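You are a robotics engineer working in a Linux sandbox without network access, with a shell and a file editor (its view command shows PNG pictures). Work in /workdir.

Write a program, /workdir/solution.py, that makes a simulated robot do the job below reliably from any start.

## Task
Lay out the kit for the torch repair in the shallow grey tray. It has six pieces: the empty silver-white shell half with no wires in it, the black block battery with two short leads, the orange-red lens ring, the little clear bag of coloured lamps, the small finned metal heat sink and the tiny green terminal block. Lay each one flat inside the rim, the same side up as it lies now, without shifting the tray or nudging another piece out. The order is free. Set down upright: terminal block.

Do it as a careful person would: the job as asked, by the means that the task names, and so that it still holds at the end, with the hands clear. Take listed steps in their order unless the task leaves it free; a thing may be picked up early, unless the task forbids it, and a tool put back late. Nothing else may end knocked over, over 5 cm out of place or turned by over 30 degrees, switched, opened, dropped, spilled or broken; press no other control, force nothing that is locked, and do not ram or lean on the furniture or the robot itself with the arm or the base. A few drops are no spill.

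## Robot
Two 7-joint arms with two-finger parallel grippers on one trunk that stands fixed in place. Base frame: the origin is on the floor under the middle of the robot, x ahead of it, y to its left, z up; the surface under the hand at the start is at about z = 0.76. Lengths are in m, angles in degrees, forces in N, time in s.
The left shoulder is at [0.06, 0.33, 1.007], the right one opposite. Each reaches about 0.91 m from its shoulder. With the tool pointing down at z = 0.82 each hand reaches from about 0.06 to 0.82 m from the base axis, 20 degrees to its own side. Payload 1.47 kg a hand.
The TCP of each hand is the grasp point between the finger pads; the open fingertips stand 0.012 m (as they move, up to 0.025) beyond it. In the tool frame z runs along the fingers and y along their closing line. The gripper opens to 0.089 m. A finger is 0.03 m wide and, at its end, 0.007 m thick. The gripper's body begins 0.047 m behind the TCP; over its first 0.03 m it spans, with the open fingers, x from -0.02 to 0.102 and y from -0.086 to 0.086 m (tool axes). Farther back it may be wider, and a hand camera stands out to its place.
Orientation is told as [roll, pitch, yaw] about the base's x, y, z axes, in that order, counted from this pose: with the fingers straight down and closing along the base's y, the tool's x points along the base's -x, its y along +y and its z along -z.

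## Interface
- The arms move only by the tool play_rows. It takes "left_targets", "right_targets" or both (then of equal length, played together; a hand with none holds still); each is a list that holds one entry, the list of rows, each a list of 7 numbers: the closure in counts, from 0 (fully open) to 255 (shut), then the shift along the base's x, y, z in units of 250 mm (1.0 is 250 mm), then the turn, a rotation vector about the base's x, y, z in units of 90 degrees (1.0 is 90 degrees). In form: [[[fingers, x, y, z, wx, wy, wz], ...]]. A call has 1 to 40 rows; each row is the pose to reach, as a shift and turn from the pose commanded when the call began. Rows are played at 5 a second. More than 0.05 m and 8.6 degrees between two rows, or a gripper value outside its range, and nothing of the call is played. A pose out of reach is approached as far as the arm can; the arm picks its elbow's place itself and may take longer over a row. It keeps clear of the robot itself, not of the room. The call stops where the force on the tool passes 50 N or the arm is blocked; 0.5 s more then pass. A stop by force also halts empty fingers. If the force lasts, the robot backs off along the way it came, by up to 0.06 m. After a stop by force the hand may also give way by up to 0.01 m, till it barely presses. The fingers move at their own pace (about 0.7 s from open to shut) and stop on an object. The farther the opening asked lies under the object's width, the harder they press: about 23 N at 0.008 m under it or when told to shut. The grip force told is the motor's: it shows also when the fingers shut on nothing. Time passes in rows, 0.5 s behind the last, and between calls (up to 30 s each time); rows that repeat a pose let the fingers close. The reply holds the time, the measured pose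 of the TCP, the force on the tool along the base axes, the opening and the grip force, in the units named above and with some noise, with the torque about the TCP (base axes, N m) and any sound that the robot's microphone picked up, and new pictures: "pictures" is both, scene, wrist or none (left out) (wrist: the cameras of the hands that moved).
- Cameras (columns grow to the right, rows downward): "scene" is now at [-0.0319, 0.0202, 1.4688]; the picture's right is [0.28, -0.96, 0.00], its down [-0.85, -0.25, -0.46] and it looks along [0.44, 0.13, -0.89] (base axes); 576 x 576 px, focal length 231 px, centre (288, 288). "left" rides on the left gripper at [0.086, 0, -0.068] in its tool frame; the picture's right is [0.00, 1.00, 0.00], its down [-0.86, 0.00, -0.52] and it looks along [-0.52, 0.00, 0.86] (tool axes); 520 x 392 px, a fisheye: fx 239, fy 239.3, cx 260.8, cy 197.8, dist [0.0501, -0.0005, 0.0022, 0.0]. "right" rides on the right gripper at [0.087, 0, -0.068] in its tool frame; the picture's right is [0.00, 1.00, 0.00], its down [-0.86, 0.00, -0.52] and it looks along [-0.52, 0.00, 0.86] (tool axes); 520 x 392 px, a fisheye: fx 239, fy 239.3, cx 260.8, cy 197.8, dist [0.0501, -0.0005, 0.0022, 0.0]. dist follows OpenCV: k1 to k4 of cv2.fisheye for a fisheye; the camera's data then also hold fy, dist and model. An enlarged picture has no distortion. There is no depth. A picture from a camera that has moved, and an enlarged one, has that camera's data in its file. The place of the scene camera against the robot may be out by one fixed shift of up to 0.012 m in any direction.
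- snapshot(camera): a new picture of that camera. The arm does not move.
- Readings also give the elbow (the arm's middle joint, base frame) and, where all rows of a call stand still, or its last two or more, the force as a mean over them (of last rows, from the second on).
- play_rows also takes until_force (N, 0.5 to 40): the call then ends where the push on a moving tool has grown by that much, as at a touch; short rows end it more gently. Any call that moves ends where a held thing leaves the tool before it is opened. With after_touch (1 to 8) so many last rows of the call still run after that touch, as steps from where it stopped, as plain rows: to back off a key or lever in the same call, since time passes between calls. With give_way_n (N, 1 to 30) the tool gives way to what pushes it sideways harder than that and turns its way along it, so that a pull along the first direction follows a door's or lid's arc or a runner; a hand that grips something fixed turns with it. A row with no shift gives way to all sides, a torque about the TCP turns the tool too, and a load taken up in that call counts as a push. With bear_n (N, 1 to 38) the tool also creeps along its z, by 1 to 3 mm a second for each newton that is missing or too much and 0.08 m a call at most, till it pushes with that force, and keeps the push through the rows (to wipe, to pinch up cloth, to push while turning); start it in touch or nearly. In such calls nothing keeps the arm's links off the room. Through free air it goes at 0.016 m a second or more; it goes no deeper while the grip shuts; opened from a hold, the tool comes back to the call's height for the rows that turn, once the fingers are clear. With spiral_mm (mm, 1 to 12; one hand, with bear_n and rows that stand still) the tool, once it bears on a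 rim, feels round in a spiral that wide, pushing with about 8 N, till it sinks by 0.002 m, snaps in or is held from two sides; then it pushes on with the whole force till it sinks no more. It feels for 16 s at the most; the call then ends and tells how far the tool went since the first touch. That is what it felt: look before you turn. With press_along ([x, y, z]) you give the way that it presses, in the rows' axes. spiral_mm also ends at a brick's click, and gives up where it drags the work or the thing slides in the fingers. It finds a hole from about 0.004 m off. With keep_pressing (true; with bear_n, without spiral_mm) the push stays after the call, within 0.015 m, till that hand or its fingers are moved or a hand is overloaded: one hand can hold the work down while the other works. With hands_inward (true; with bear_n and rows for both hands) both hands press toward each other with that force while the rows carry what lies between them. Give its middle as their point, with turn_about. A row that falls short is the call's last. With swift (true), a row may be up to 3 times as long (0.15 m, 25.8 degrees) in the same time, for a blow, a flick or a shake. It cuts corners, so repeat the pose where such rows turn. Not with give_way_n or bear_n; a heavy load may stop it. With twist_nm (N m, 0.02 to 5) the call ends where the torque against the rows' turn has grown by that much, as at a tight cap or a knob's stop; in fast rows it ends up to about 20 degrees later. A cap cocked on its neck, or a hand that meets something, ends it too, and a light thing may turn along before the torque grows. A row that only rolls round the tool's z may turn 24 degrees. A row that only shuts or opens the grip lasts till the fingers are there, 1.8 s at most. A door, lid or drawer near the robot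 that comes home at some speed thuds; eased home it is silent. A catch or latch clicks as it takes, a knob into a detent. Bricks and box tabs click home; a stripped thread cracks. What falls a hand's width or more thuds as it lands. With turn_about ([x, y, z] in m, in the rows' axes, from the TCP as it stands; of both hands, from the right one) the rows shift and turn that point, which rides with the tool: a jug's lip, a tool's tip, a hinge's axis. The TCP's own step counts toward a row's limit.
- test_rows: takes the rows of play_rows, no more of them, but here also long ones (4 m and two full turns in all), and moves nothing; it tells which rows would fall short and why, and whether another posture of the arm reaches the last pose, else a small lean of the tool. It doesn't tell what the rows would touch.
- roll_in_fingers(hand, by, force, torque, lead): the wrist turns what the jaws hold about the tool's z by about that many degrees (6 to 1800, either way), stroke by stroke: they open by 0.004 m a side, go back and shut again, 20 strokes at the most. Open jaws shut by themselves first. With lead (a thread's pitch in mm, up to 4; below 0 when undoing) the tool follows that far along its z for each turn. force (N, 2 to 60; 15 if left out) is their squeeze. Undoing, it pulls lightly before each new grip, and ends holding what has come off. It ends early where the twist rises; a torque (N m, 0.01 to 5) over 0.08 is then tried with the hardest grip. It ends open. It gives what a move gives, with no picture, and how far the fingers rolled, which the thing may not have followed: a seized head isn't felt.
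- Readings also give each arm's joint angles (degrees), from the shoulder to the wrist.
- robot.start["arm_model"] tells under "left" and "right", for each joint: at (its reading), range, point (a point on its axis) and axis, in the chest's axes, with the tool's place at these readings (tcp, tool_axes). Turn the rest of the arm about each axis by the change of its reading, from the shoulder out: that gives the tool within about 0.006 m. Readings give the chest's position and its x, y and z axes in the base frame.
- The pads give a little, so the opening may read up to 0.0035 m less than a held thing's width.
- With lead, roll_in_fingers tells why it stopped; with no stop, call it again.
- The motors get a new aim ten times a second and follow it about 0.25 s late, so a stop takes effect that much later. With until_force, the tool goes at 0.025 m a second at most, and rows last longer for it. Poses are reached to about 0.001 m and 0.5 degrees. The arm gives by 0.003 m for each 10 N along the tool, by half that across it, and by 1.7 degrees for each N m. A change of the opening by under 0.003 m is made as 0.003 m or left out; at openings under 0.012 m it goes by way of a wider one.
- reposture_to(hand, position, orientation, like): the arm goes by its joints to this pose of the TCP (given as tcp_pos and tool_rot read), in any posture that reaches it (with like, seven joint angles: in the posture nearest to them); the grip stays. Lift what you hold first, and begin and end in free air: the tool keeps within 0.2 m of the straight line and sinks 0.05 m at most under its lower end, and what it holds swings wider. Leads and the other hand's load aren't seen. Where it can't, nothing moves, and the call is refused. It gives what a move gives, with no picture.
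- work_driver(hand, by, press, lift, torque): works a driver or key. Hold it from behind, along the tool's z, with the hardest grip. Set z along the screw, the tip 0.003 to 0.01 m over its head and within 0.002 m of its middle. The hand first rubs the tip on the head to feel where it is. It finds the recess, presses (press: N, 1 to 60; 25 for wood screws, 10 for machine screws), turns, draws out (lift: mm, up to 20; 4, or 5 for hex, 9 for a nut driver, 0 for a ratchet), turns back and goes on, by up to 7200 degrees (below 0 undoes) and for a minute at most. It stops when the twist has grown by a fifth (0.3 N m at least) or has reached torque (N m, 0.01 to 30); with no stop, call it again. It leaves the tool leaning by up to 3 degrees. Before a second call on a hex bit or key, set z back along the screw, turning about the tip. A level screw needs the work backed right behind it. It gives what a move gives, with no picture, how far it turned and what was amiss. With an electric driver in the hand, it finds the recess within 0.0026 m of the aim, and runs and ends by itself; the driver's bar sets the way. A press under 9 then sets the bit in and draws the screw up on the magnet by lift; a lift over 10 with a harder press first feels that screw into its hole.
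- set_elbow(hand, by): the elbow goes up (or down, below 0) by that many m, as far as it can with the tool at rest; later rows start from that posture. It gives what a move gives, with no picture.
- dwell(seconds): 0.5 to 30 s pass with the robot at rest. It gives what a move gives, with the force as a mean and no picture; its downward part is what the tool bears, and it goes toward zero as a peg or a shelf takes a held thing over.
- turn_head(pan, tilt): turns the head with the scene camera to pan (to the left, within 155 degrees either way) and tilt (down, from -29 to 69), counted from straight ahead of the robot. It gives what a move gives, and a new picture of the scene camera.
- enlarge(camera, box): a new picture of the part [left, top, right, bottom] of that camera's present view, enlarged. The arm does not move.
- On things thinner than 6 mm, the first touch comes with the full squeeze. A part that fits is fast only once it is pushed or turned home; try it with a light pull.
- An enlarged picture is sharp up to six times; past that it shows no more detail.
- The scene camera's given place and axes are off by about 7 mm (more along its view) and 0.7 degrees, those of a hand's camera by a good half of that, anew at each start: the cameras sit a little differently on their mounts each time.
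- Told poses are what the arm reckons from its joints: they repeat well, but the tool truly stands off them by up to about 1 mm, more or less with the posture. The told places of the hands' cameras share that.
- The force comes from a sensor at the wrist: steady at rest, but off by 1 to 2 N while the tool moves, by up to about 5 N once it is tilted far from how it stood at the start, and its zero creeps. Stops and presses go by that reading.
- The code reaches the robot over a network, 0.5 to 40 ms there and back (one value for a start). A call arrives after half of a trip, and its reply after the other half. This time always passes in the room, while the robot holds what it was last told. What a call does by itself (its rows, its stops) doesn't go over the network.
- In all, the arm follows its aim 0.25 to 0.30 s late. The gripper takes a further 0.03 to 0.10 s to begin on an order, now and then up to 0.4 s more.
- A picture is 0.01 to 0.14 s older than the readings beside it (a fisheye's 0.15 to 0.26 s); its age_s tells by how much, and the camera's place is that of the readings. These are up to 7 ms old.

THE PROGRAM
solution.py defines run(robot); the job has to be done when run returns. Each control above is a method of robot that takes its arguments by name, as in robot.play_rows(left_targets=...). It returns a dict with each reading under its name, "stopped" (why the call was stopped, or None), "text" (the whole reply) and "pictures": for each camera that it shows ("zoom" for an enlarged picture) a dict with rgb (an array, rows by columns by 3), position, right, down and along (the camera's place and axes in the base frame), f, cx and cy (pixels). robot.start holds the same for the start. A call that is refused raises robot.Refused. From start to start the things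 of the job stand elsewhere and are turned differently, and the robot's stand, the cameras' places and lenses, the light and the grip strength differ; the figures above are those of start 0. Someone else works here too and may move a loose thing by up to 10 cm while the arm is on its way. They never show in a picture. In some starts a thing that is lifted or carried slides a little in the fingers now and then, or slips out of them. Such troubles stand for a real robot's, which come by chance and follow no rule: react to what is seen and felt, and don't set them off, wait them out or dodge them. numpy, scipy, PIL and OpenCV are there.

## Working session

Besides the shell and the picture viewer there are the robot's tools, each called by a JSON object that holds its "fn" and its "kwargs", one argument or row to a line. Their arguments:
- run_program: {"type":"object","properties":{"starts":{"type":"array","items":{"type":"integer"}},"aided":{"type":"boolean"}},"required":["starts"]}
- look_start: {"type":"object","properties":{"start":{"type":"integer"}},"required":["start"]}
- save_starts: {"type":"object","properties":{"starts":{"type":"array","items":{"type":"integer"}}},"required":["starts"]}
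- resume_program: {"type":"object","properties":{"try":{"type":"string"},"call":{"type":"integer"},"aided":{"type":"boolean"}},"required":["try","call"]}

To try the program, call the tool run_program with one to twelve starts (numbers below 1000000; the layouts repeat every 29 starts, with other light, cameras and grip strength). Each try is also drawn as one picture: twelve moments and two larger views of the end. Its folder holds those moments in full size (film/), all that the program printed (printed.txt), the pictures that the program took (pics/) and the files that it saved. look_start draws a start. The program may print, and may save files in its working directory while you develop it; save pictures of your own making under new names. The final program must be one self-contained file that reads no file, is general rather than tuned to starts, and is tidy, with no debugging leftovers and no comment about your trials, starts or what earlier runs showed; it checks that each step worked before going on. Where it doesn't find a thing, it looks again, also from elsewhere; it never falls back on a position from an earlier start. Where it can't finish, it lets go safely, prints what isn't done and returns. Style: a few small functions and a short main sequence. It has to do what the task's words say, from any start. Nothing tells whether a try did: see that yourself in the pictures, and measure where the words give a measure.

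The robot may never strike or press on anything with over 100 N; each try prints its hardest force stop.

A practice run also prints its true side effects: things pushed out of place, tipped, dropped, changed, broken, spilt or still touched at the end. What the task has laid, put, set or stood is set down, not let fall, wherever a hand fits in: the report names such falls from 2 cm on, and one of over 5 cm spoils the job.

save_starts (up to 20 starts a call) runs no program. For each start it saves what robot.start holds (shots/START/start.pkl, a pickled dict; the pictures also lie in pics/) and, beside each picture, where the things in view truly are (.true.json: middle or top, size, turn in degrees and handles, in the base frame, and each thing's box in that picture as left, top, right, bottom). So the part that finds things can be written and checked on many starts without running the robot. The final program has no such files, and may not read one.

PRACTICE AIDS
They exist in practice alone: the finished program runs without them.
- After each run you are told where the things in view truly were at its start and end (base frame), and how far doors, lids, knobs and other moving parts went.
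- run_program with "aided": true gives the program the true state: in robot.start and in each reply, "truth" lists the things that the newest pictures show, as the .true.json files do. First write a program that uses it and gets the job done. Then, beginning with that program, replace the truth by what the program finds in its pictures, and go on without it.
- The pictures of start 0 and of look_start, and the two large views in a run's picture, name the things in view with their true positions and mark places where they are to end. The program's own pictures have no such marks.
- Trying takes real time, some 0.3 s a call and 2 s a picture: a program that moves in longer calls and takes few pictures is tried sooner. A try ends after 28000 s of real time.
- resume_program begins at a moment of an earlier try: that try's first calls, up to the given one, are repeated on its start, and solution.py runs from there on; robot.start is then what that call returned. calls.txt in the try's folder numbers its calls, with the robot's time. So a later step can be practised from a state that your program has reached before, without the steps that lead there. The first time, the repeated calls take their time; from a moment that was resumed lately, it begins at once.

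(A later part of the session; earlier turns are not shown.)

{"fn": "run_program", "kwargs": {
  "starts": [9,12,14,15,16,17,18,19,20],
  "aided": true
}}

```text
start 9: the program ran to its end; ended at 265 s after 205 calls; force stops 0; side effects: none; picture: runs/015_start9/film.png
truly, at the start (base frame, m): lens ring middle [0.73, 0.037, 0.765], turned -90.0 degrees; parts tray top [0.339, 0.061, 0.764], turned 121.0 degrees; upper torch shell middle [0.302, 0.466, 0.771], turned -98.0 degrees; torch battery middle [0.391, -0.221, 0.77], turned 91.0 degrees; small parts bag middle [0.279, -0.287, 0.766], turned 81.0 degrees; used heat sink middle [0.47, -0.122, 0.766], turned -15.0 degrees; terminal block middle [0.263, -0.146, 0.766], turned 81.0 degrees; block battery middle [0.505, -0.279, 0.768], turned 82.0 degrees; stylus middle [0.52, -0.101, 0.764], turned 75.0 degrees; circuit board middle [0.605, -0.195, 0.767], turned -84.0 degrees; parts tray middle [0.339, 0.061, 0.772], turned 121.0 degrees; glass fuse middle [0.506, -0.36, 0.763], turned -75.0 degrees; red probe middle [0.562, -0.316, 0.765], turned 90.0 degrees; volume knob middle [0.558, 0.314, 0.771], turned to 70.0 degrees (shut 0.0, open 270.0); phone middle [0.601, 0.236, 0.764], turned -78.0 degrees; bass knob middle [0.554, 0.333, 0.771], turned to -0.0 degrees (shut -135.0, open 135.0)
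truly, at the end (base frame, m): lens ring middle [0.37, 0.074, 0.769], turned -62.0 degrees; parts tray top [0.34, 0.06, 0.764], turned 121.0 degrees; upper torch shell middle [0.308, 0.105, 0.775], turned -149.0 degrees; torch battery middle [0.346, -0.009, 0.774], turned -148.0 degrees; small parts bag middle [0.31, 0.04, 0.77], turned 121.0 degrees; used heat sink middle [0.391, 0.008, 0.77], turned 32.0 degrees; terminal block middle [0.411, 0.036, 0.77], turned 32.0 degrees; torch tail cap middle [0.57, 0.52, 0.844], turned -90.0 degrees; pocket torch switch middle [0.555, 0.52, 0.802], slid to -0.0 (shut 0.0, open 0.006); pocket torch middle [0.57, 0.52, 0.798], turned -90.0 degrees; red probe lead middle [0.557, -0.498, 0.766]; cell tester sliding contact middle [0.59, 0.695, 0.79], slid to 0.0 (shut 0.0, open 0.012); sponge middle [0.37, 0.9, 0.776]; cell tester middle [0.61, 0.655, 0.776], turned -90.0 degrees; rechargeable cell middle [0.555, 0.792, 0.771], turned -91.0 degrees; glass fuse middle [0.506, -0.36, 0.763], turned -75.0 degrees
truly, parts that move: volume knob turns from 0 (shut) to 270 (open) degrees: 70 at the start, 70 to 70 on the way, 70 at the end; bass knob turns from -135 (shut) to 135 (open) degrees: -0 at the start, -0 to -0 on the way, -0 at the end; pocket torch switch slides from 0 (shut) to 6 (open) mm: -0 at the start, -0 to -0 on the way, -0 at the end; cell tester sliding contact slides from 0 (shut) to 12 (open) mm: 0 at the start, 0 to 0 on the way, 0 at the end; red clip jaw turns from 0 (shut) to 14 (open) degrees: -0 at the start, -0 to -0 on the way, -0 at the end; torch slide switch slides from 0 (shut) to 4 (open) mm: 0 at the start, 0 to 0 on the way, 0 at the end; phone power button slides from 0 (shut) to 0 (open) mm: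 -0 at the start, -0 to -0 on the way, -0 at the end; treble knob turns from -135 (shut) to 135 (open) degrees: 50 at the start, 50 to 50 on the way, 50 at the end
All six pieces lie in the tray.

start 12: the program ran to its end; ended at 267 s after 208 calls; force stops 0; side effects: none; picture: runs/015_start12/film.png
truly, at the start (base frame, m): lens ring middle [0.73, 0.037, 0.765], turned -90.0 degrees; parts tray top [0.44, 0.06, 0.764], turned -90.0 degrees; upper torch shell middle [0.262, 0.275, 0.771], turned 169.0 degrees; torch battery middle [0.306, -0.024, 0.77], turned 137.0 degrees; small parts bag middle [0.317, 0.083, 0.766], turned -22.0 degrees; used heat sink middle [0.463, -0.119, 0.766], turned -122.0 degrees; terminal block middle [0.402, -0.208, 0.766], turned 7.0 degrees; black probe middle [0.612, -0.316, 0.766], turned 90.0 degrees; red probe middle [0.562, -0.316, 0.765], turned 90.0 degrees; circuit board middle [0.605, -0.195, 0.767], turned -84.0 degrees; block battery middle [0.505, -0.279, 0.768], turned 82.0 degrees; volume knob middle [0.558, 0.314, 0.771], turned to 70.0 degrees (shut 0.0, open 270.0); bass knob middle [0.554, 0.333, 0.771], turned to -0.0 degrees (shut -135.0, open 135.0); treble knob middle [0.549, 0.352, 0.771], turned to 50.0 degrees (shut -135.0, open 135.0); glass fuse middle [0.506, -0.36, 0.763], turned -75.0 degrees; phone middle [0.601, 0.236, 0.764], turned -78.0 degrees
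truly, at the end (base frame, m): lens ring middle [0.473, 0.052, 0.769], turned -79.0 degrees; parts tray top [0.44, 0.06, 0.764], turned -90.0 degrees; upper torch shell middle [0.434, 0.112, 0.775], turned 180.0 degrees; torch battery middle [0.408, -0.006, 0.774], turned 180.0 degrees; small parts bag middle [0.403, 0.056, 0.77], turned 90.0 degrees; used heat sink middle [0.456, -0.015, 0.77], turned 0.0 degrees; terminal block middle [0.488, -0.002, 0.77], turned 0.0 degrees; torch tail cap middle [0.57, 0.52, 0.844], turned -90.0 degrees; pocket torch switch middle [0.555, 0.52, 0.802], slid to -0.0 (shut 0.0, open 0.006); pocket torch middle [0.57, 0.52, 0.798], turned -90.0 degrees; red probe lead middle [0.557, -0.498, 0.766]; cell tester sliding contact middle [0.59, 0.695, 0.79], slid to 0.0 (shut 0.0, open 0.012); sponge middle [0.37, 0.9, 0.776]; cell tester middle [0.61, 0.655, 0.776], turned -90.0 degrees; rechargeable cell middle [0.555, 0.792, 0.771], turned -91.0 degrees; glass fuse middle [0.506, -0.36, 0.763], turned -75.0 degrees
truly, parts that move: volume knob turns from 0 (shut) to 270 (open) degrees: 70 at the start, 70 to 70 on the way, 70 at the end; bass knob turns from -135 (shut) to 135 (open) degrees: -0 at the start, -0 to -0 on the way, -0 at the end; treble knob turns from -135 (shut) to 135 (open) degrees: 50 at the start, 50 to 50 on the way, 50 at the end; pocket torch switch slides from 0 (shut) to 6 (open) mm: -0 at the start, -0 to -0 on the way, -0 at the end; cell tester sliding contact slides from 0 (shut) to 12 (open) mm: 0 at the start, 0 to 0 on the way, 0 at the end; red clip jaw turns from 0 (shut) to 14 (open) degrees: -0 at the start, -0 to -0 on the way, -0 at the end; torch slide switch slides from 0 (shut) to 4 (open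) mm: 0 at the start, 0 to 0 on the way, 0 at the end; small black clip jaw turns from 0 (shut) to 14 (open) degrees: -0 at the start, -0 to -0 on the way, -0 at the end
All six pieces lie in the tray.

start 14: the program ran to its end; ended at 275 s after 219 calls; force stops 0; side effects: none; picture: runs/015_start14/film.png
truly, at the start (base frame, m): lens ring middle [0.73, 0.087, 0.765], turned -90.0 degrees; parts tray top [0.289, 0.122, 0.764], turned -85.0 degrees; upper torch shell middle [0.471, 0.424, 0.771], turned -150.0 degrees; torch battery middle [0.384, -0.246, 0.77], turned 14.0 degrees; small parts bag middle [0.276, -0.055, 0.766], turned -93.0 degrees; used heat sink middle [0.261, -0.146, 0.766], turned 87.0 degrees; terminal block middle [0.463, -0.308, 0.766], turned 57.0 degrees; block battery middle [0.505, -0.229, 0.768], turned 82.0 degrees; stylus middle [0.52, -0.051, 0.764], turned 75.0 degrees; glass fuse middle [0.506, -0.31, 0.763], turned -75.0 degrees; circuit board middle [0.605, -0.145, 0.767], turned -84.0 degrees; red probe middle [0.562, -0.266, 0.765], turned 90.0 degrees; parts tray middle [0.289, 0.122, 0.772], turned -85.0 degrees; black probe middle [0.612, -0.266, 0.766], turned 90.0 degrees; volume knob middle [0.558, 0.364, 0.771], turned to 70.0 degrees (shut 0.0, open 270.0); bass knob middle [0.554, 0.383, 0.771], turned to -0.0 degrees (shut -135.0, open 135.0)
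truly, at the end (base frame, m): lens ring middle [0.321, 0.118, 0.769], turned -76.0 degrees; parts tray top [0.289, 0.122, 0.764], turned -85.0 degrees; upper torch shell middle [0.277, 0.171, 0.775], turned -175.0 degrees; torch battery middle [0.278, 0.074, 0.774], turned 5.0 degrees; small parts bag middle [0.252, 0.115, 0.77], turned -86.0 degrees; used heat sink middle [0.31, 0.049, 0.77], turned -175.0 degrees; terminal block middle [0.341, 0.064, 0.77], turned 5.0 degrees; torch tail cap middle [0.57, 0.57, 0.844], turned -90.0 degrees; pocket torch switch middle [0.555, 0.57, 0.802], slid to -0.0 (shut 0.0, open 0.006); pocket torch middle [0.57, 0.57, 0.798], turned -90.0 degrees; screw jar lid middle [0.66, -0.77, 0.979], turned -90.0 degrees; red probe lead middle [0.557, -0.448, 0.766]; cell tester sliding contact middle [0.59, 0.745, 0.79], slid to 0.0 (shut 0.0, open 0.012); screw jar middle [0.66, -0.77, 0.939], turned -90.0 degrees; treble knob middle [0.549, 0.402, 0.771], turned to 50.0 degrees (shut -135.0, open 135.0); cell tester middle [0.61, 0.705, 0.776], turned -90.0 degrees
truly, parts that move: volume knob turns from 0 (shut) to 270 (open) degrees: 70 at the start, 70 to 70 on the way, 70 at the end; bass knob turns from -135 (shut) to 135 (open) degrees: -0 at the start, -0 to -0 on the way, -0 at the end; pocket torch switch slides from 0 (shut) to 6 (open) mm: -0 at the start, -0 to -0 on the way, -0 at the end; cell tester sliding contact slides from 0 (shut) to 12 (open) mm: 0 at the start, 0 to 0 on the way, 0 at the end; treble knob turns from -135 (shut) to 135 (open) degrees: 50 at the start, 50 to 50 on the way, 50 at the end; red clip jaw turns from 0 (shut) to 14 (open) degrees: -0 at the start, -0 to -0 on the way, -0 at the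 end; phone power button slides from 0 (shut) to 0 (open) mm: -0 at the start, -0 to -0 on the way, -0 at the end; torch slide switch slides from 0 (shut) to 4 (open) mm: 0 at the start, 0 to 0 on the way, 0 at the end
Setback with the heat sink: the heat sink is not where it was expected
All six pieces lie in the tray.

start 15: the program ran to its end; ended at 264 s after 217 calls; force stops 0; side effects: none; picture: runs/015_start15/film.png
truly, at the start (base frame, m): lens ring middle [0.73, 0.087, 0.765], turned -90.0 degrees; parts tray top [0.44, 0.11, 0.764], turned -90.0 degrees; upper torch shell middle [0.285, 0.188, 0.771], turned 16.0 degrees; torch battery middle [0.474, -0.068, 0.77], turned -90.0 degrees; small parts bag middle [0.411, -0.255, 0.766], turned -179.0 degrees; used heat sink middle [0.271, 0.045, 0.766], turned 132.0 degrees; terminal block middle [0.328, -0.318, 0.766], turned -137.0 degrees; volume knob middle [0.558, 0.364, 0.771], turned to 70.0 degrees (shut 0.0, open 270.0); phone middle [0.601, 0.286, 0.764], turned -78.0 degrees; parts tray middle [0.44, 0.11, 0.772], turned -90.0 degrees; bass knob middle [0.554, 0.383, 0.771], turned to -0.0 degrees (shut -135.0, open 135.0); treble knob middle [0.549, 0.402, 0.771], turned to 50.0 degrees (shut -135.0, open 135.0); red clip jaw middle [0.63, 0.171, 0.767], turned to -0.0 degrees (shut 0.0, open 14.0); amplifier middle [0.607, 0.395, 0.77], turned 102.0 degrees; torch reflector middle [0.611, 0.093, 0.777], turned -58.0 degrees; block battery middle [0.505, -0.229, 0.768], turned 82.0 degrees
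truly, at the end (base frame, m): lens ring middle [0.409, 0.117, 0.769], turned -88.0 degrees; parts tray top [0.44, 0.109, 0.764], turned -90.0 degrees; upper torch shell middle [0.445, 0.059, 0.775], turned 0.0 degrees; torch battery middle [0.475, 0.176, 0.774], turned 0.0 degrees; small parts bag middle [0.477, 0.114, 0.77], turned -91.0 degrees; used heat sink middle [0.426, 0.184, 0.77], turned 180.0 degrees; terminal block middle [0.394, 0.174, 0.77], turned 179.0 degrees; torch tail cap middle [0.57, 0.57, 0.844], turned -90.0 degrees; pocket torch switch middle [0.555, 0.57, 0.802], slid to -0.0 (shut 0.0, open 0.006); pocket torch middle [0.57, 0.57, 0.798], turned -90.0 degrees; screw jar lid middle [0.66, -0.77, 0.979], turned -90.0 degrees; red probe lead middle [0.557, -0.448, 0.766]; screw jar middle [0.66, -0.77, 0.939], turned -90.0 degrees; cell tester sliding contact middle [0.59, 0.745, 0.79], slid to 0.0 (shut 0.0, open 0.012); treble knob middle [0.549, 0.402, 0.771], turned to 50.0 degrees (shut -135.0, open 135.0); cell tester middle [0.61, 0.705, 0.776], turned -90.0 degrees
truly, parts that move: volume knob turns from 0 (shut) to 270 (open) degrees: 70 at the start, 70 to 70 on the way, 70 at the end; bass knob turns from -135 (shut) to 135 (open) degrees: -0 at the start, -0 to -0 on the way, -0 at the end; treble knob turns from -135 (shut) to 135 (open) degrees: 50 at the start, 50 to 50 on the way, 50 at the end; red clip jaw turns from 0 (shut) to 14 (open) degrees: -0 at the start, -0 to -0 on the way, -0 at the end; pocket torch switch slides from 0 (shut) to 6 (open) mm: -0 at the start, -0 to -0 on the way, -0 at the end; cell tester sliding contact slides from 0 (shut) to 12 (open) mm: 0 at the start, 0 to 0 on the way, 0 at the end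; small black clip jaw turns from 0 (shut) to 14 (open) degrees: -0 at the start, -0 to -0 on the way, -0 at the end; torch slide switch slides from 0 (shut) to 4 (open) mm: 0 at the start, 0 to 0 on the way, 0 at the end
Setback with the heat sink: the heat sink is not where it was expected
All six pieces lie in the tray.

start 16: the program ran to its end; ended at 258 s after 203 calls; force stops 0; side effects: none; picture: runs/015_start16/film.png
truly, at the start (base frame, m): lens ring middle [0.73, -0.013, 0.765], turned -90.0 degrees; parts tray top [0.333, 0.022, 0.764], turned 4.0 degrees; upper torch shell middle [0.451, 0.273, 0.771], turned 118.0 degrees; torch battery middle [0.338, -0.324, 0.77], turned 150.0 degrees; small parts bag middle [0.348, -0.143, 0.766], turned -127.0 degrees; used heat sink middle [0.297, -0.406, 0.766], turned -55.0 degrees; terminal block middle [0.406, -0.237, 0.766], turned -8.0 degrees; red clip jaw middle [0.63, 0.071, 0.767], turned to -0.0 degrees (shut 0.0, open 14.0); black lamp wire middle [0.639, 0.013, 0.782]; torch reflector middle [0.611, -0.007, 0.777], turned -58.0 degrees; phone middle [0.601, 0.186, 0.764], turned -78.0 degrees; yellow lamp wire middle [0.645, 0.003, 0.779]; torch switch board middle [0.67, 0.038, 0.773], turned -146.0 degrees; small black clip jaw middle [0.685, 0.093, 0.767], turned to -0.0 degrees (shut 0.0, open 14.0); lower torch shell middle [0.675, 0.038, 0.769], turned -141.0 degrees; volume knob middle [0.558, 0.264, 0.771], turned to 70.0 degrees (shut 0.0, open 270.0)
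truly, at the end (base frame, m): lens ring middle [0.329, -0.009, 0.769], turned -30.0 degrees; parts tray top [0.333, 0.022, 0.764], turned 4.0 degrees; upper torch shell middle [0.385, 0.03, 0.775], turned 94.0 degrees; torch battery middle [0.286, 0.037, 0.774], turned -86.0 degrees; small parts bag middle [0.327, 0.058, 0.77], turned -176.0 degrees; used heat sink middle [0.262, 0.002, 0.77], turned -86.0 degrees; terminal block middle [0.275, -0.028, 0.77], turned 94.0 degrees; torch tail cap middle [0.57, 0.47, 0.844], turned -90.0 degrees; pocket torch switch middle [0.555, 0.47, 0.802], slid to -0.0 (shut 0.0, open 0.006); sponge middle [0.37, 0.85, 0.776]; red probe lead middle [0.557, -0.548, 0.766]; cell tester sliding contact middle [0.59, 0.645, 0.79], slid to 0.0 (shut 0.0, open 0.012); pocket torch middle [0.57, 0.47, 0.798], turned -90.0 degrees; glass fuse middle [0.506, -0.41, 0.763], turned -75.0 degrees; rechargeable cell middle [0.555, 0.742, 0.771], turned -91.0 degrees; cell tester middle [0.61, 0.605, 0.776], turned -90.0 degrees
truly, parts that move: red clip jaw turns from 0 (shut) to 14 (open) degrees: -0 at the start, -0 to -0 on the way, -0 at the end; small black clip jaw turns from 0 (shut) to 14 (open) degrees: -0 at the start, -0 to -0 on the way, -0 at the end; volume knob turns from 0 (shut) to 270 (open) degrees: 70 at the start, 70 to 70 on the way, 70 at the end; pocket torch switch slides from 0 (shut) to 6 (open) mm: -0 at the start, -0 to -0 on the way, -0 at the end; cell tester sliding contact slides from 0 (shut) to 12 (open) mm: 0 at the start, 0 to 0 on the way, 0 at the end; bass knob turns from -135 (shut) to 135 (open) degrees: -0 at the start, -0 to -0 on the way, -0 at the end; torch slide switch slides from 0 (shut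) to 4 (open) mm: 0 at the start, 0 to 0 on the way, 0 at the end; treble knob turns from -135 (shut) to 135 (open) degrees: 50 at the start, 50 to 50 on the way, 50 at the end
All six pieces lie in the tray.

start 17: the program ran to its end; ended at 552 s after 504 calls; force stops 0; side effects: used heat sink tipped; picture: runs/015_start17/film.png
truly, at the start (base frame, m): lens ring middle [0.73, 0.037, 0.765], turned -90.0 degrees; parts tray top [0.354, 0.108, 0.764], turned -27.0 degrees; upper torch shell middle [0.433, 0.311, 0.771], turned -91.0 degrees; torch battery middle [0.377, -0.167, 0.77], turned 45.0 degrees; small parts bag middle [0.332, -0.319, 0.766], turned -127.0 degrees; used heat sink middle [0.416, -0.098, 0.766], turned 22.0 degrees; terminal block middle [0.443, -0.244, 0.766], turned -19.0 degrees; stylus middle [0.52, -0.101, 0.764], turned 75.0 degrees; block battery middle [0.505, -0.279, 0.768], turned 82.0 degrees; parts tray middle [0.354, 0.108, 0.772], turned -27.0 degrees; circuit board middle [0.605, -0.195, 0.767], turned -84.0 degrees; red probe middle [0.562, -0.316, 0.765], turned 90.0 degrees; volume knob middle [0.558, 0.314, 0.771], turned to 70.0 degrees (shut 0.0, open 270.0); glass fuse middle [0.506, -0.36, 0.763], turned -75.0 degrees; bass knob middle [0.554, 0.333, 0.771], turned to -0.0 degrees (shut -135.0, open 135.0); phone middle [0.601, 0.236, 0.764], turned -78.0 degrees
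truly, at the end (base frame, m): lens ring middle [0.335, 0.085, 0.769], turned -166.0 degrees; parts tray top [0.354, 0.108, 0.764], turned -27.0 degrees; upper torch shell middle [0.408, 0.087, 0.775], turned -117.0 degrees; torch battery middle [0.313, 0.167, 0.774], turned 63.0 degrees; small parts bag middle [0.37, 0.144, 0.77], turned -28.0 degrees; used heat sink middle [0.292, 0.027, 0.771], turned 159.0 degrees; terminal block middle [0.279, 0.096, 0.77], turned 63.0 degrees; torch tail cap middle [0.57, 0.52, 0.844], turned -90.0 degrees; pocket torch switch middle [0.555, 0.52, 0.802], slid to -0.0 (shut 0.0, open 0.006); pocket torch middle [0.57, 0.52, 0.798], turned -90.0 degrees; red probe lead middle [0.557, -0.498, 0.766]; cell tester sliding contact middle [0.59, 0.695, 0.79], slid to 0.0 (shut 0.0, open 0.012); sponge middle [0.37, 0.9, 0.776]; cell tester middle [0.61, 0.655, 0.776], turned -90.0 degrees; rechargeable cell middle [0.555, 0.792, 0.771], turned -91.0 degrees; glass fuse middle [0.506, -0.36, 0.763], turned -75.0 degrees
truly, parts that move: volume knob turns from 0 (shut) to 270 (open) degrees: 70 at the start, 70 to 70 on the way, 70 at the end; bass knob turns from -135 (shut) to 135 (open) degrees: -0 at the start, -0 to -0 on the way, -0 at the end; pocket torch switch slides from 0 (shut) to 6 (open) mm: -0 at the start, -0 to -0 on the way, -0 at the end; cell tester sliding contact slides from 0 (shut) to 12 (open) mm: 0 at the start, 0 to 0 on the way, 0 at the end; red clip jaw turns from 0 (shut) to 14 (open) degrees: -0 at the start, -0 to -0 on the way, -0 at the end; treble knob turns from -135 (shut) to 135 (open) degrees: 50 at the start, 50 to 50 on the way, 50 at the end; phone power button slides from 0 (shut) to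 0 (open) mm: -0 at the start, -0 to -0 on the way, -0 at the end; small black clip jaw turns from 0 (shut) to 14 (open) degrees: -0 at the start, -0 to -0 on the way, -0 at the end
Setback with the heat sink: stopped in row 4 (left hand): the held thing left the tool; the commanded pose is now the measured one
Setback with the heat sink: stopped in row 7 (left hand): the held thing left the tool; the commanded pose is now the measured one
Setback with the heat sink: the heat sink is nowhere to be seen
Setback with the heat sink: the heat sink is nowhere to be seen
Setback with the heat sink: the heat sink is nowhere to be seen
Setback with the shell half: the shell half is not where it was expected
Setback with the terminal block: stopped in row 4 (right hand): the held thing left the tool; the commanded pose is now the measured one
Not laid in the tray: heat sink.

start 18: the program ran to its end; ended at 255 s after 206 calls; force stops 0; side effects: none; picture: runs/015_start18/film.png
truly, at the start (base frame, m): lens ring middle [0.78, 0.037, 0.765], turned -90.0 degrees; parts tray top [0.317, 0.106, 0.764], turned -91.0 degrees; upper torch shell middle [0.433, 0.384, 0.771], turned 50.0 degrees; torch battery middle [0.346, -0.036, 0.77], turned -7.0 degrees; small parts bag middle [0.48, -0.121, 0.766], turned 38.0 degrees; used heat sink middle [0.395, -0.165, 0.766], turned -174.0 degrees; terminal block middle [0.464, -0.295, 0.766], turned 65.0 degrees; parts tray middle [0.317, 0.106, 0.772], turned -91.0 degrees; stylus middle [0.57, -0.101, 0.764], turned 75.0 degrees; block battery middle [0.555, -0.279, 0.768], turned 82.0 degrees; volume knob middle [0.608, 0.314, 0.771], turned to 70.0 degrees (shut 0.0, open 270.0); bass knob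 middle [0.604, 0.333, 0.771], turned to -0.0 degrees (shut -135.0, open 135.0); treble knob middle [0.599, 0.352, 0.771], turned to 50.0 degrees (shut -135.0, open 135.0); circuit board middle [0.655, -0.195, 0.767], turned -84.0 degrees; phone middle [0.651, 0.236, 0.764], turned -78.0 degrees; glass fuse middle [0.556, -0.36, 0.763], turned -75.0 degrees
truly, at the end (base frame, m): lens ring middle [0.35, 0.099, 0.769], turned -95.0 degrees; parts tray top [0.317, 0.106, 0.764], turned -91.0 degrees; upper torch shell middle [0.314, 0.164, 0.775], turned -2.0 degrees; torch battery middle [0.298, 0.061, 0.774], turned -2.0 degrees; small parts bag middle [0.281, 0.105, 0.77], turned 88.0 degrees; used heat sink middle [0.329, 0.034, 0.77], turned 178.0 degrees; terminal block middle [0.362, 0.045, 0.77], turned -2.0 degrees; torch tail cap middle [0.62, 0.52, 0.844], turned -90.0 degrees; pocket torch switch middle [0.605, 0.52, 0.802], slid to -0.0 (shut 0.0, open 0.006); pocket torch middle [0.62, 0.52, 0.798], turned -90.0 degrees; sponge middle [0.42, 0.9, 0.776]; red probe lead middle [0.607, -0.498, 0.766]; cell tester sliding contact middle [0.64, 0.695, 0.79], slid to 0.0 (shut 0.0, open 0.012)
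truly, parts that move: volume knob turns from 0 (shut) to 270 (open) degrees: 70 at the start, 70 to 70 on the way, 70 at the end; bass knob turns from -135 (shut) to 135 (open) degrees: -0 at the start, -0 to -0 on the way, -0 at the end; treble knob turns from -135 (shut) to 135 (open) degrees: 50 at the start, 50 to 50 on the way, 50 at the end; cell tester sliding contact slides from 0 (shut) to 12 (open) mm: 0 at the start, 0 to 0 on the way, 0 at the end; pocket torch switch slides from 0 (shut) to 6 (open) mm: -0 at the start, -0 to -0 on the way, -0 at the end; red clip jaw turns from 0 (shut) to 14 (open) degrees: -0 at the start, -0 to -0 on the way, -0 at the end; phone power button slides from 0 (shut) to 0 (open) mm: -0 at the start, -0 to -0 on the way, -0 at the end; torch slide switch slides from 0 (shut) to 4 (open) mm: 0 at the start, 0 to 0 on the way, 0 at the end
All six pieces lie in the tray.

start 19: the program ran to its end; ended at 264 s after 206 calls; force stops 0; side effects: none; picture: runs/015_start19/film.png
truly, at the start (base frame, m): lens ring middle [0.73, 0.087, 0.765], turned -90.0 degrees; parts tray top [0.343, 0.078, 0.764], turned -171.0 degrees; upper torch shell middle [0.354, 0.329, 0.771], turned 152.0 degrees; torch battery middle [0.397, -0.199, 0.77], turned 151.0 degrees; small parts bag middle [0.268, -0.223, 0.766], turned -110.0 degrees; used heat sink middle [0.457, -0.279, 0.766], turned -50.0 degrees; terminal block middle [0.396, -0.067, 0.766], turned -101.0 degrees; phone middle [0.601, 0.286, 0.764], turned -78.0 degrees; volume knob middle [0.558, 0.364, 0.771], turned to 70.0 degrees (shut 0.0, open 270.0); red clip jaw middle [0.63, 0.171, 0.767], turned to -0.0 degrees (shut 0.0, open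 14.0); bass knob middle [0.554, 0.383, 0.771], turned to -0.0 degrees (shut -135.0, open 135.0); torch reflector middle [0.611, 0.093, 0.777], turned -58.0 degrees; block battery middle [0.505, -0.229, 0.768], turned 82.0 degrees; treble knob middle [0.549, 0.402, 0.771], turned to 50.0 degrees (shut -135.0, open 135.0); small black clip jaw middle [0.685, 0.193, 0.767], turned to -0.0 degrees (shut 0.0, open 14.0); torch switch board middle [0.67, 0.138, 0.773], turned -146.0 degrees
truly, at the end (base frame, m): lens ring middle [0.344, 0.045, 0.769], turned -129.0 degrees; parts tray top [0.344, 0.078, 0.764], turned -171.0 degrees; upper torch shell middle [0.395, 0.093, 0.775], turned 99.0 degrees; torch battery middle [0.297, 0.087, 0.774], turned -80.0 degrees; small parts bag middle [0.334, 0.113, 0.77], turned -171.0 degrees; used heat sink middle [0.273, 0.05, 0.77], turned -81.0 degrees; terminal block middle [0.293, 0.019, 0.77], turned -80.0 degrees; torch tail cap middle [0.57, 0.57, 0.844], turned -90.0 degrees; pocket torch middle [0.57, 0.57, 0.798], turned -90.0 degrees; screw jar lid middle [0.66, -0.77, 0.979], turned -90.0 degrees; red probe lead middle [0.557, -0.448, 0.766]; screw jar middle [0.66, -0.77, 0.939], turned -90.0 degrees; cell tester sliding contact middle [0.59, 0.745, 0.79], slid to 0.0 (shut 0.0, open 0.012); treble knob middle [0.549, 0.402, 0.771], turned to 50.0 degrees (shut -135.0, open 135.0); cell tester middle [0.61, 0.705, 0.776], turned -90.0 degrees; bass knob middle [0.554, 0.383, 0.771], turned to -0.0 degrees (shut -135.0, open 135.0)
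truly, parts that move: volume knob turns from 0 (shut) to 270 (open) degrees: 70 at the start, 70 to 70 on the way, 70 at the end; red clip jaw turns from 0 (shut) to 14 (open) degrees: -0 at the start, -0 to -0 on the way, -0 at the end; bass knob turns from -135 (shut) to 135 (open) degrees: -0 at the start, -0 to -0 on the way, -0 at the end; treble knob turns from -135 (shut) to 135 (open) degrees: 50 at the start, 50 to 50 on the way, 50 at the end; small black clip jaw turns from 0 (shut) to 14 (open) degrees: -0 at the start, -0 to -0 on the way, -0 at the end; pocket torch switch slides from 0 (shut) to 6 (open) mm: -0 at the start, -0 to -0 on the way, -0 at the end; cell tester sliding contact slides from 0 (shut) to 12 (open) mm: 0 at the start, 0 to 0 on the way, 0 at the end; torch slide switch slides from 0 (shut) to 4 (open) mm: 0 at the start, 0 to 0 on the way, 0 at the end
All six pieces lie in the tray.

start 20: the program ran to its end; ended at 297 s after 245 calls; force stops 0; side effects: none; picture: runs/015_start20/film.png
truly, at the start (base frame, m): lens ring middle [0.73, 0.037, 0.765], turned -90.0 degrees; parts tray top [0.371, 0.175, 0.764], turned 70.0 degrees; upper torch shell middle [0.364, 0.414, 0.771], turned 104.0 degrees; torch battery middle [0.427, -0.098, 0.77], turned 42.0 degrees; small parts bag middle [0.272, -0.3, 0.766], turned -41.0 degrees; used heat sink middle [0.351, -0.35, 0.766], turned 167.0 degrees; terminal block middle [0.42, -0.351, 0.766], turned -45.0 degrees; parts tray middle [0.371, 0.175, 0.772], turned 70.0 degrees; volume knob middle [0.558, 0.314, 0.771], turned to 70.0 degrees (shut 0.0, open 270.0); stylus middle [0.52, -0.101, 0.764], turned 75.0 degrees; bass knob middle [0.554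, 0.333, 0.771], turned to -0.0 degrees (shut -135.0, open 135.0); treble knob middle [0.549, 0.352, 0.771], turned to 50.0 degrees (shut -135.0, open 135.0); phone middle [0.601, 0.236, 0.764], turned -78.0 degrees; block battery middle [0.505, -0.279, 0.768], turned 82.0 degrees; amplifier middle [0.607, 0.345, 0.77], turned 102.0 degrees; red clip jaw middle [0.63, 0.121, 0.767], turned to -0.0 degrees (shut 0.0, open 14.0)
truly, at the end (base frame, m): lens ring middle [0.402, 0.158, 0.769], turned -93.0 degrees; parts tray top [0.372, 0.175, 0.764], turned 70.0 degrees; upper torch shell middle [0.387, 0.227, 0.775], turned 159.0 degrees; torch battery middle [0.342, 0.137, 0.774], turned -21.0 degrees; small parts bag middle [0.338, 0.184, 0.77], turned 70.0 degrees; used heat sink middle [0.362, 0.101, 0.77], turned 159.0 degrees; terminal block middle [0.396, 0.102, 0.77], turned -20.0 degrees; torch tail cap middle [0.57, 0.52, 0.844], turned -90.0 degrees; pocket torch switch middle [0.555, 0.52, 0.802], slid to -0.0 (shut 0.0, open 0.006); pocket torch middle [0.57, 0.52, 0.798], turned -90.0 degrees; red probe lead middle [0.557, -0.498, 0.766]; cell tester sliding contact middle [0.59, 0.695, 0.79], slid to 0.0 (shut 0.0, open 0.012); sponge middle [0.37, 0.9, 0.776]; cell tester middle [0.61, 0.655, 0.776], turned -90.0 degrees; rechargeable cell middle [0.555, 0.792, 0.771], turned -91.0 degrees; glass fuse middle [0.506, -0.36, 0.763], turned -75.0 degrees
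truly, parts that move: volume knob turns from 0 (shut) to 270 (open) degrees: 70 at the start, 70 to 70 on the way, 70 at the end; bass knob turns from -135 (shut) to 135 (open) degrees: -0 at the start, -0 to -0 on the way, -0 at the end; treble knob turns from -135 (shut) to 135 (open) degrees: 50 at the start, 50 to 50 on the way, 50 at the end; red clip jaw turns from 0 (shut) to 14 (open) degrees: -0 at the start, -0 to -0 on the way, -0 at the end; cell tester sliding contact slides from 0 (shut) to 12 (open) mm: 0 at the start, 0 to 0 on the way, 0 at the end; pocket torch switch slides from 0 (shut) to 6 (open) mm: -0 at the start, -0 to -0 on the way, -0 at the end; phone power button slides from 0 (shut) to 0 (open) mm: -0 at the start, -0 to -0 on the way, -0 at the end; phone volume down button slides from 0 (shut) to 0 (open) mm: -0 at the start, -0 to -0 on the way, -0 at the end
Setback with the terminal block: the terminal block is not where it was expected
Setback with the terminal block: stopped in row 7 (right hand): the held thing left the tool; the commanded pose is now the measured one
All six pieces lie in the tray.
```

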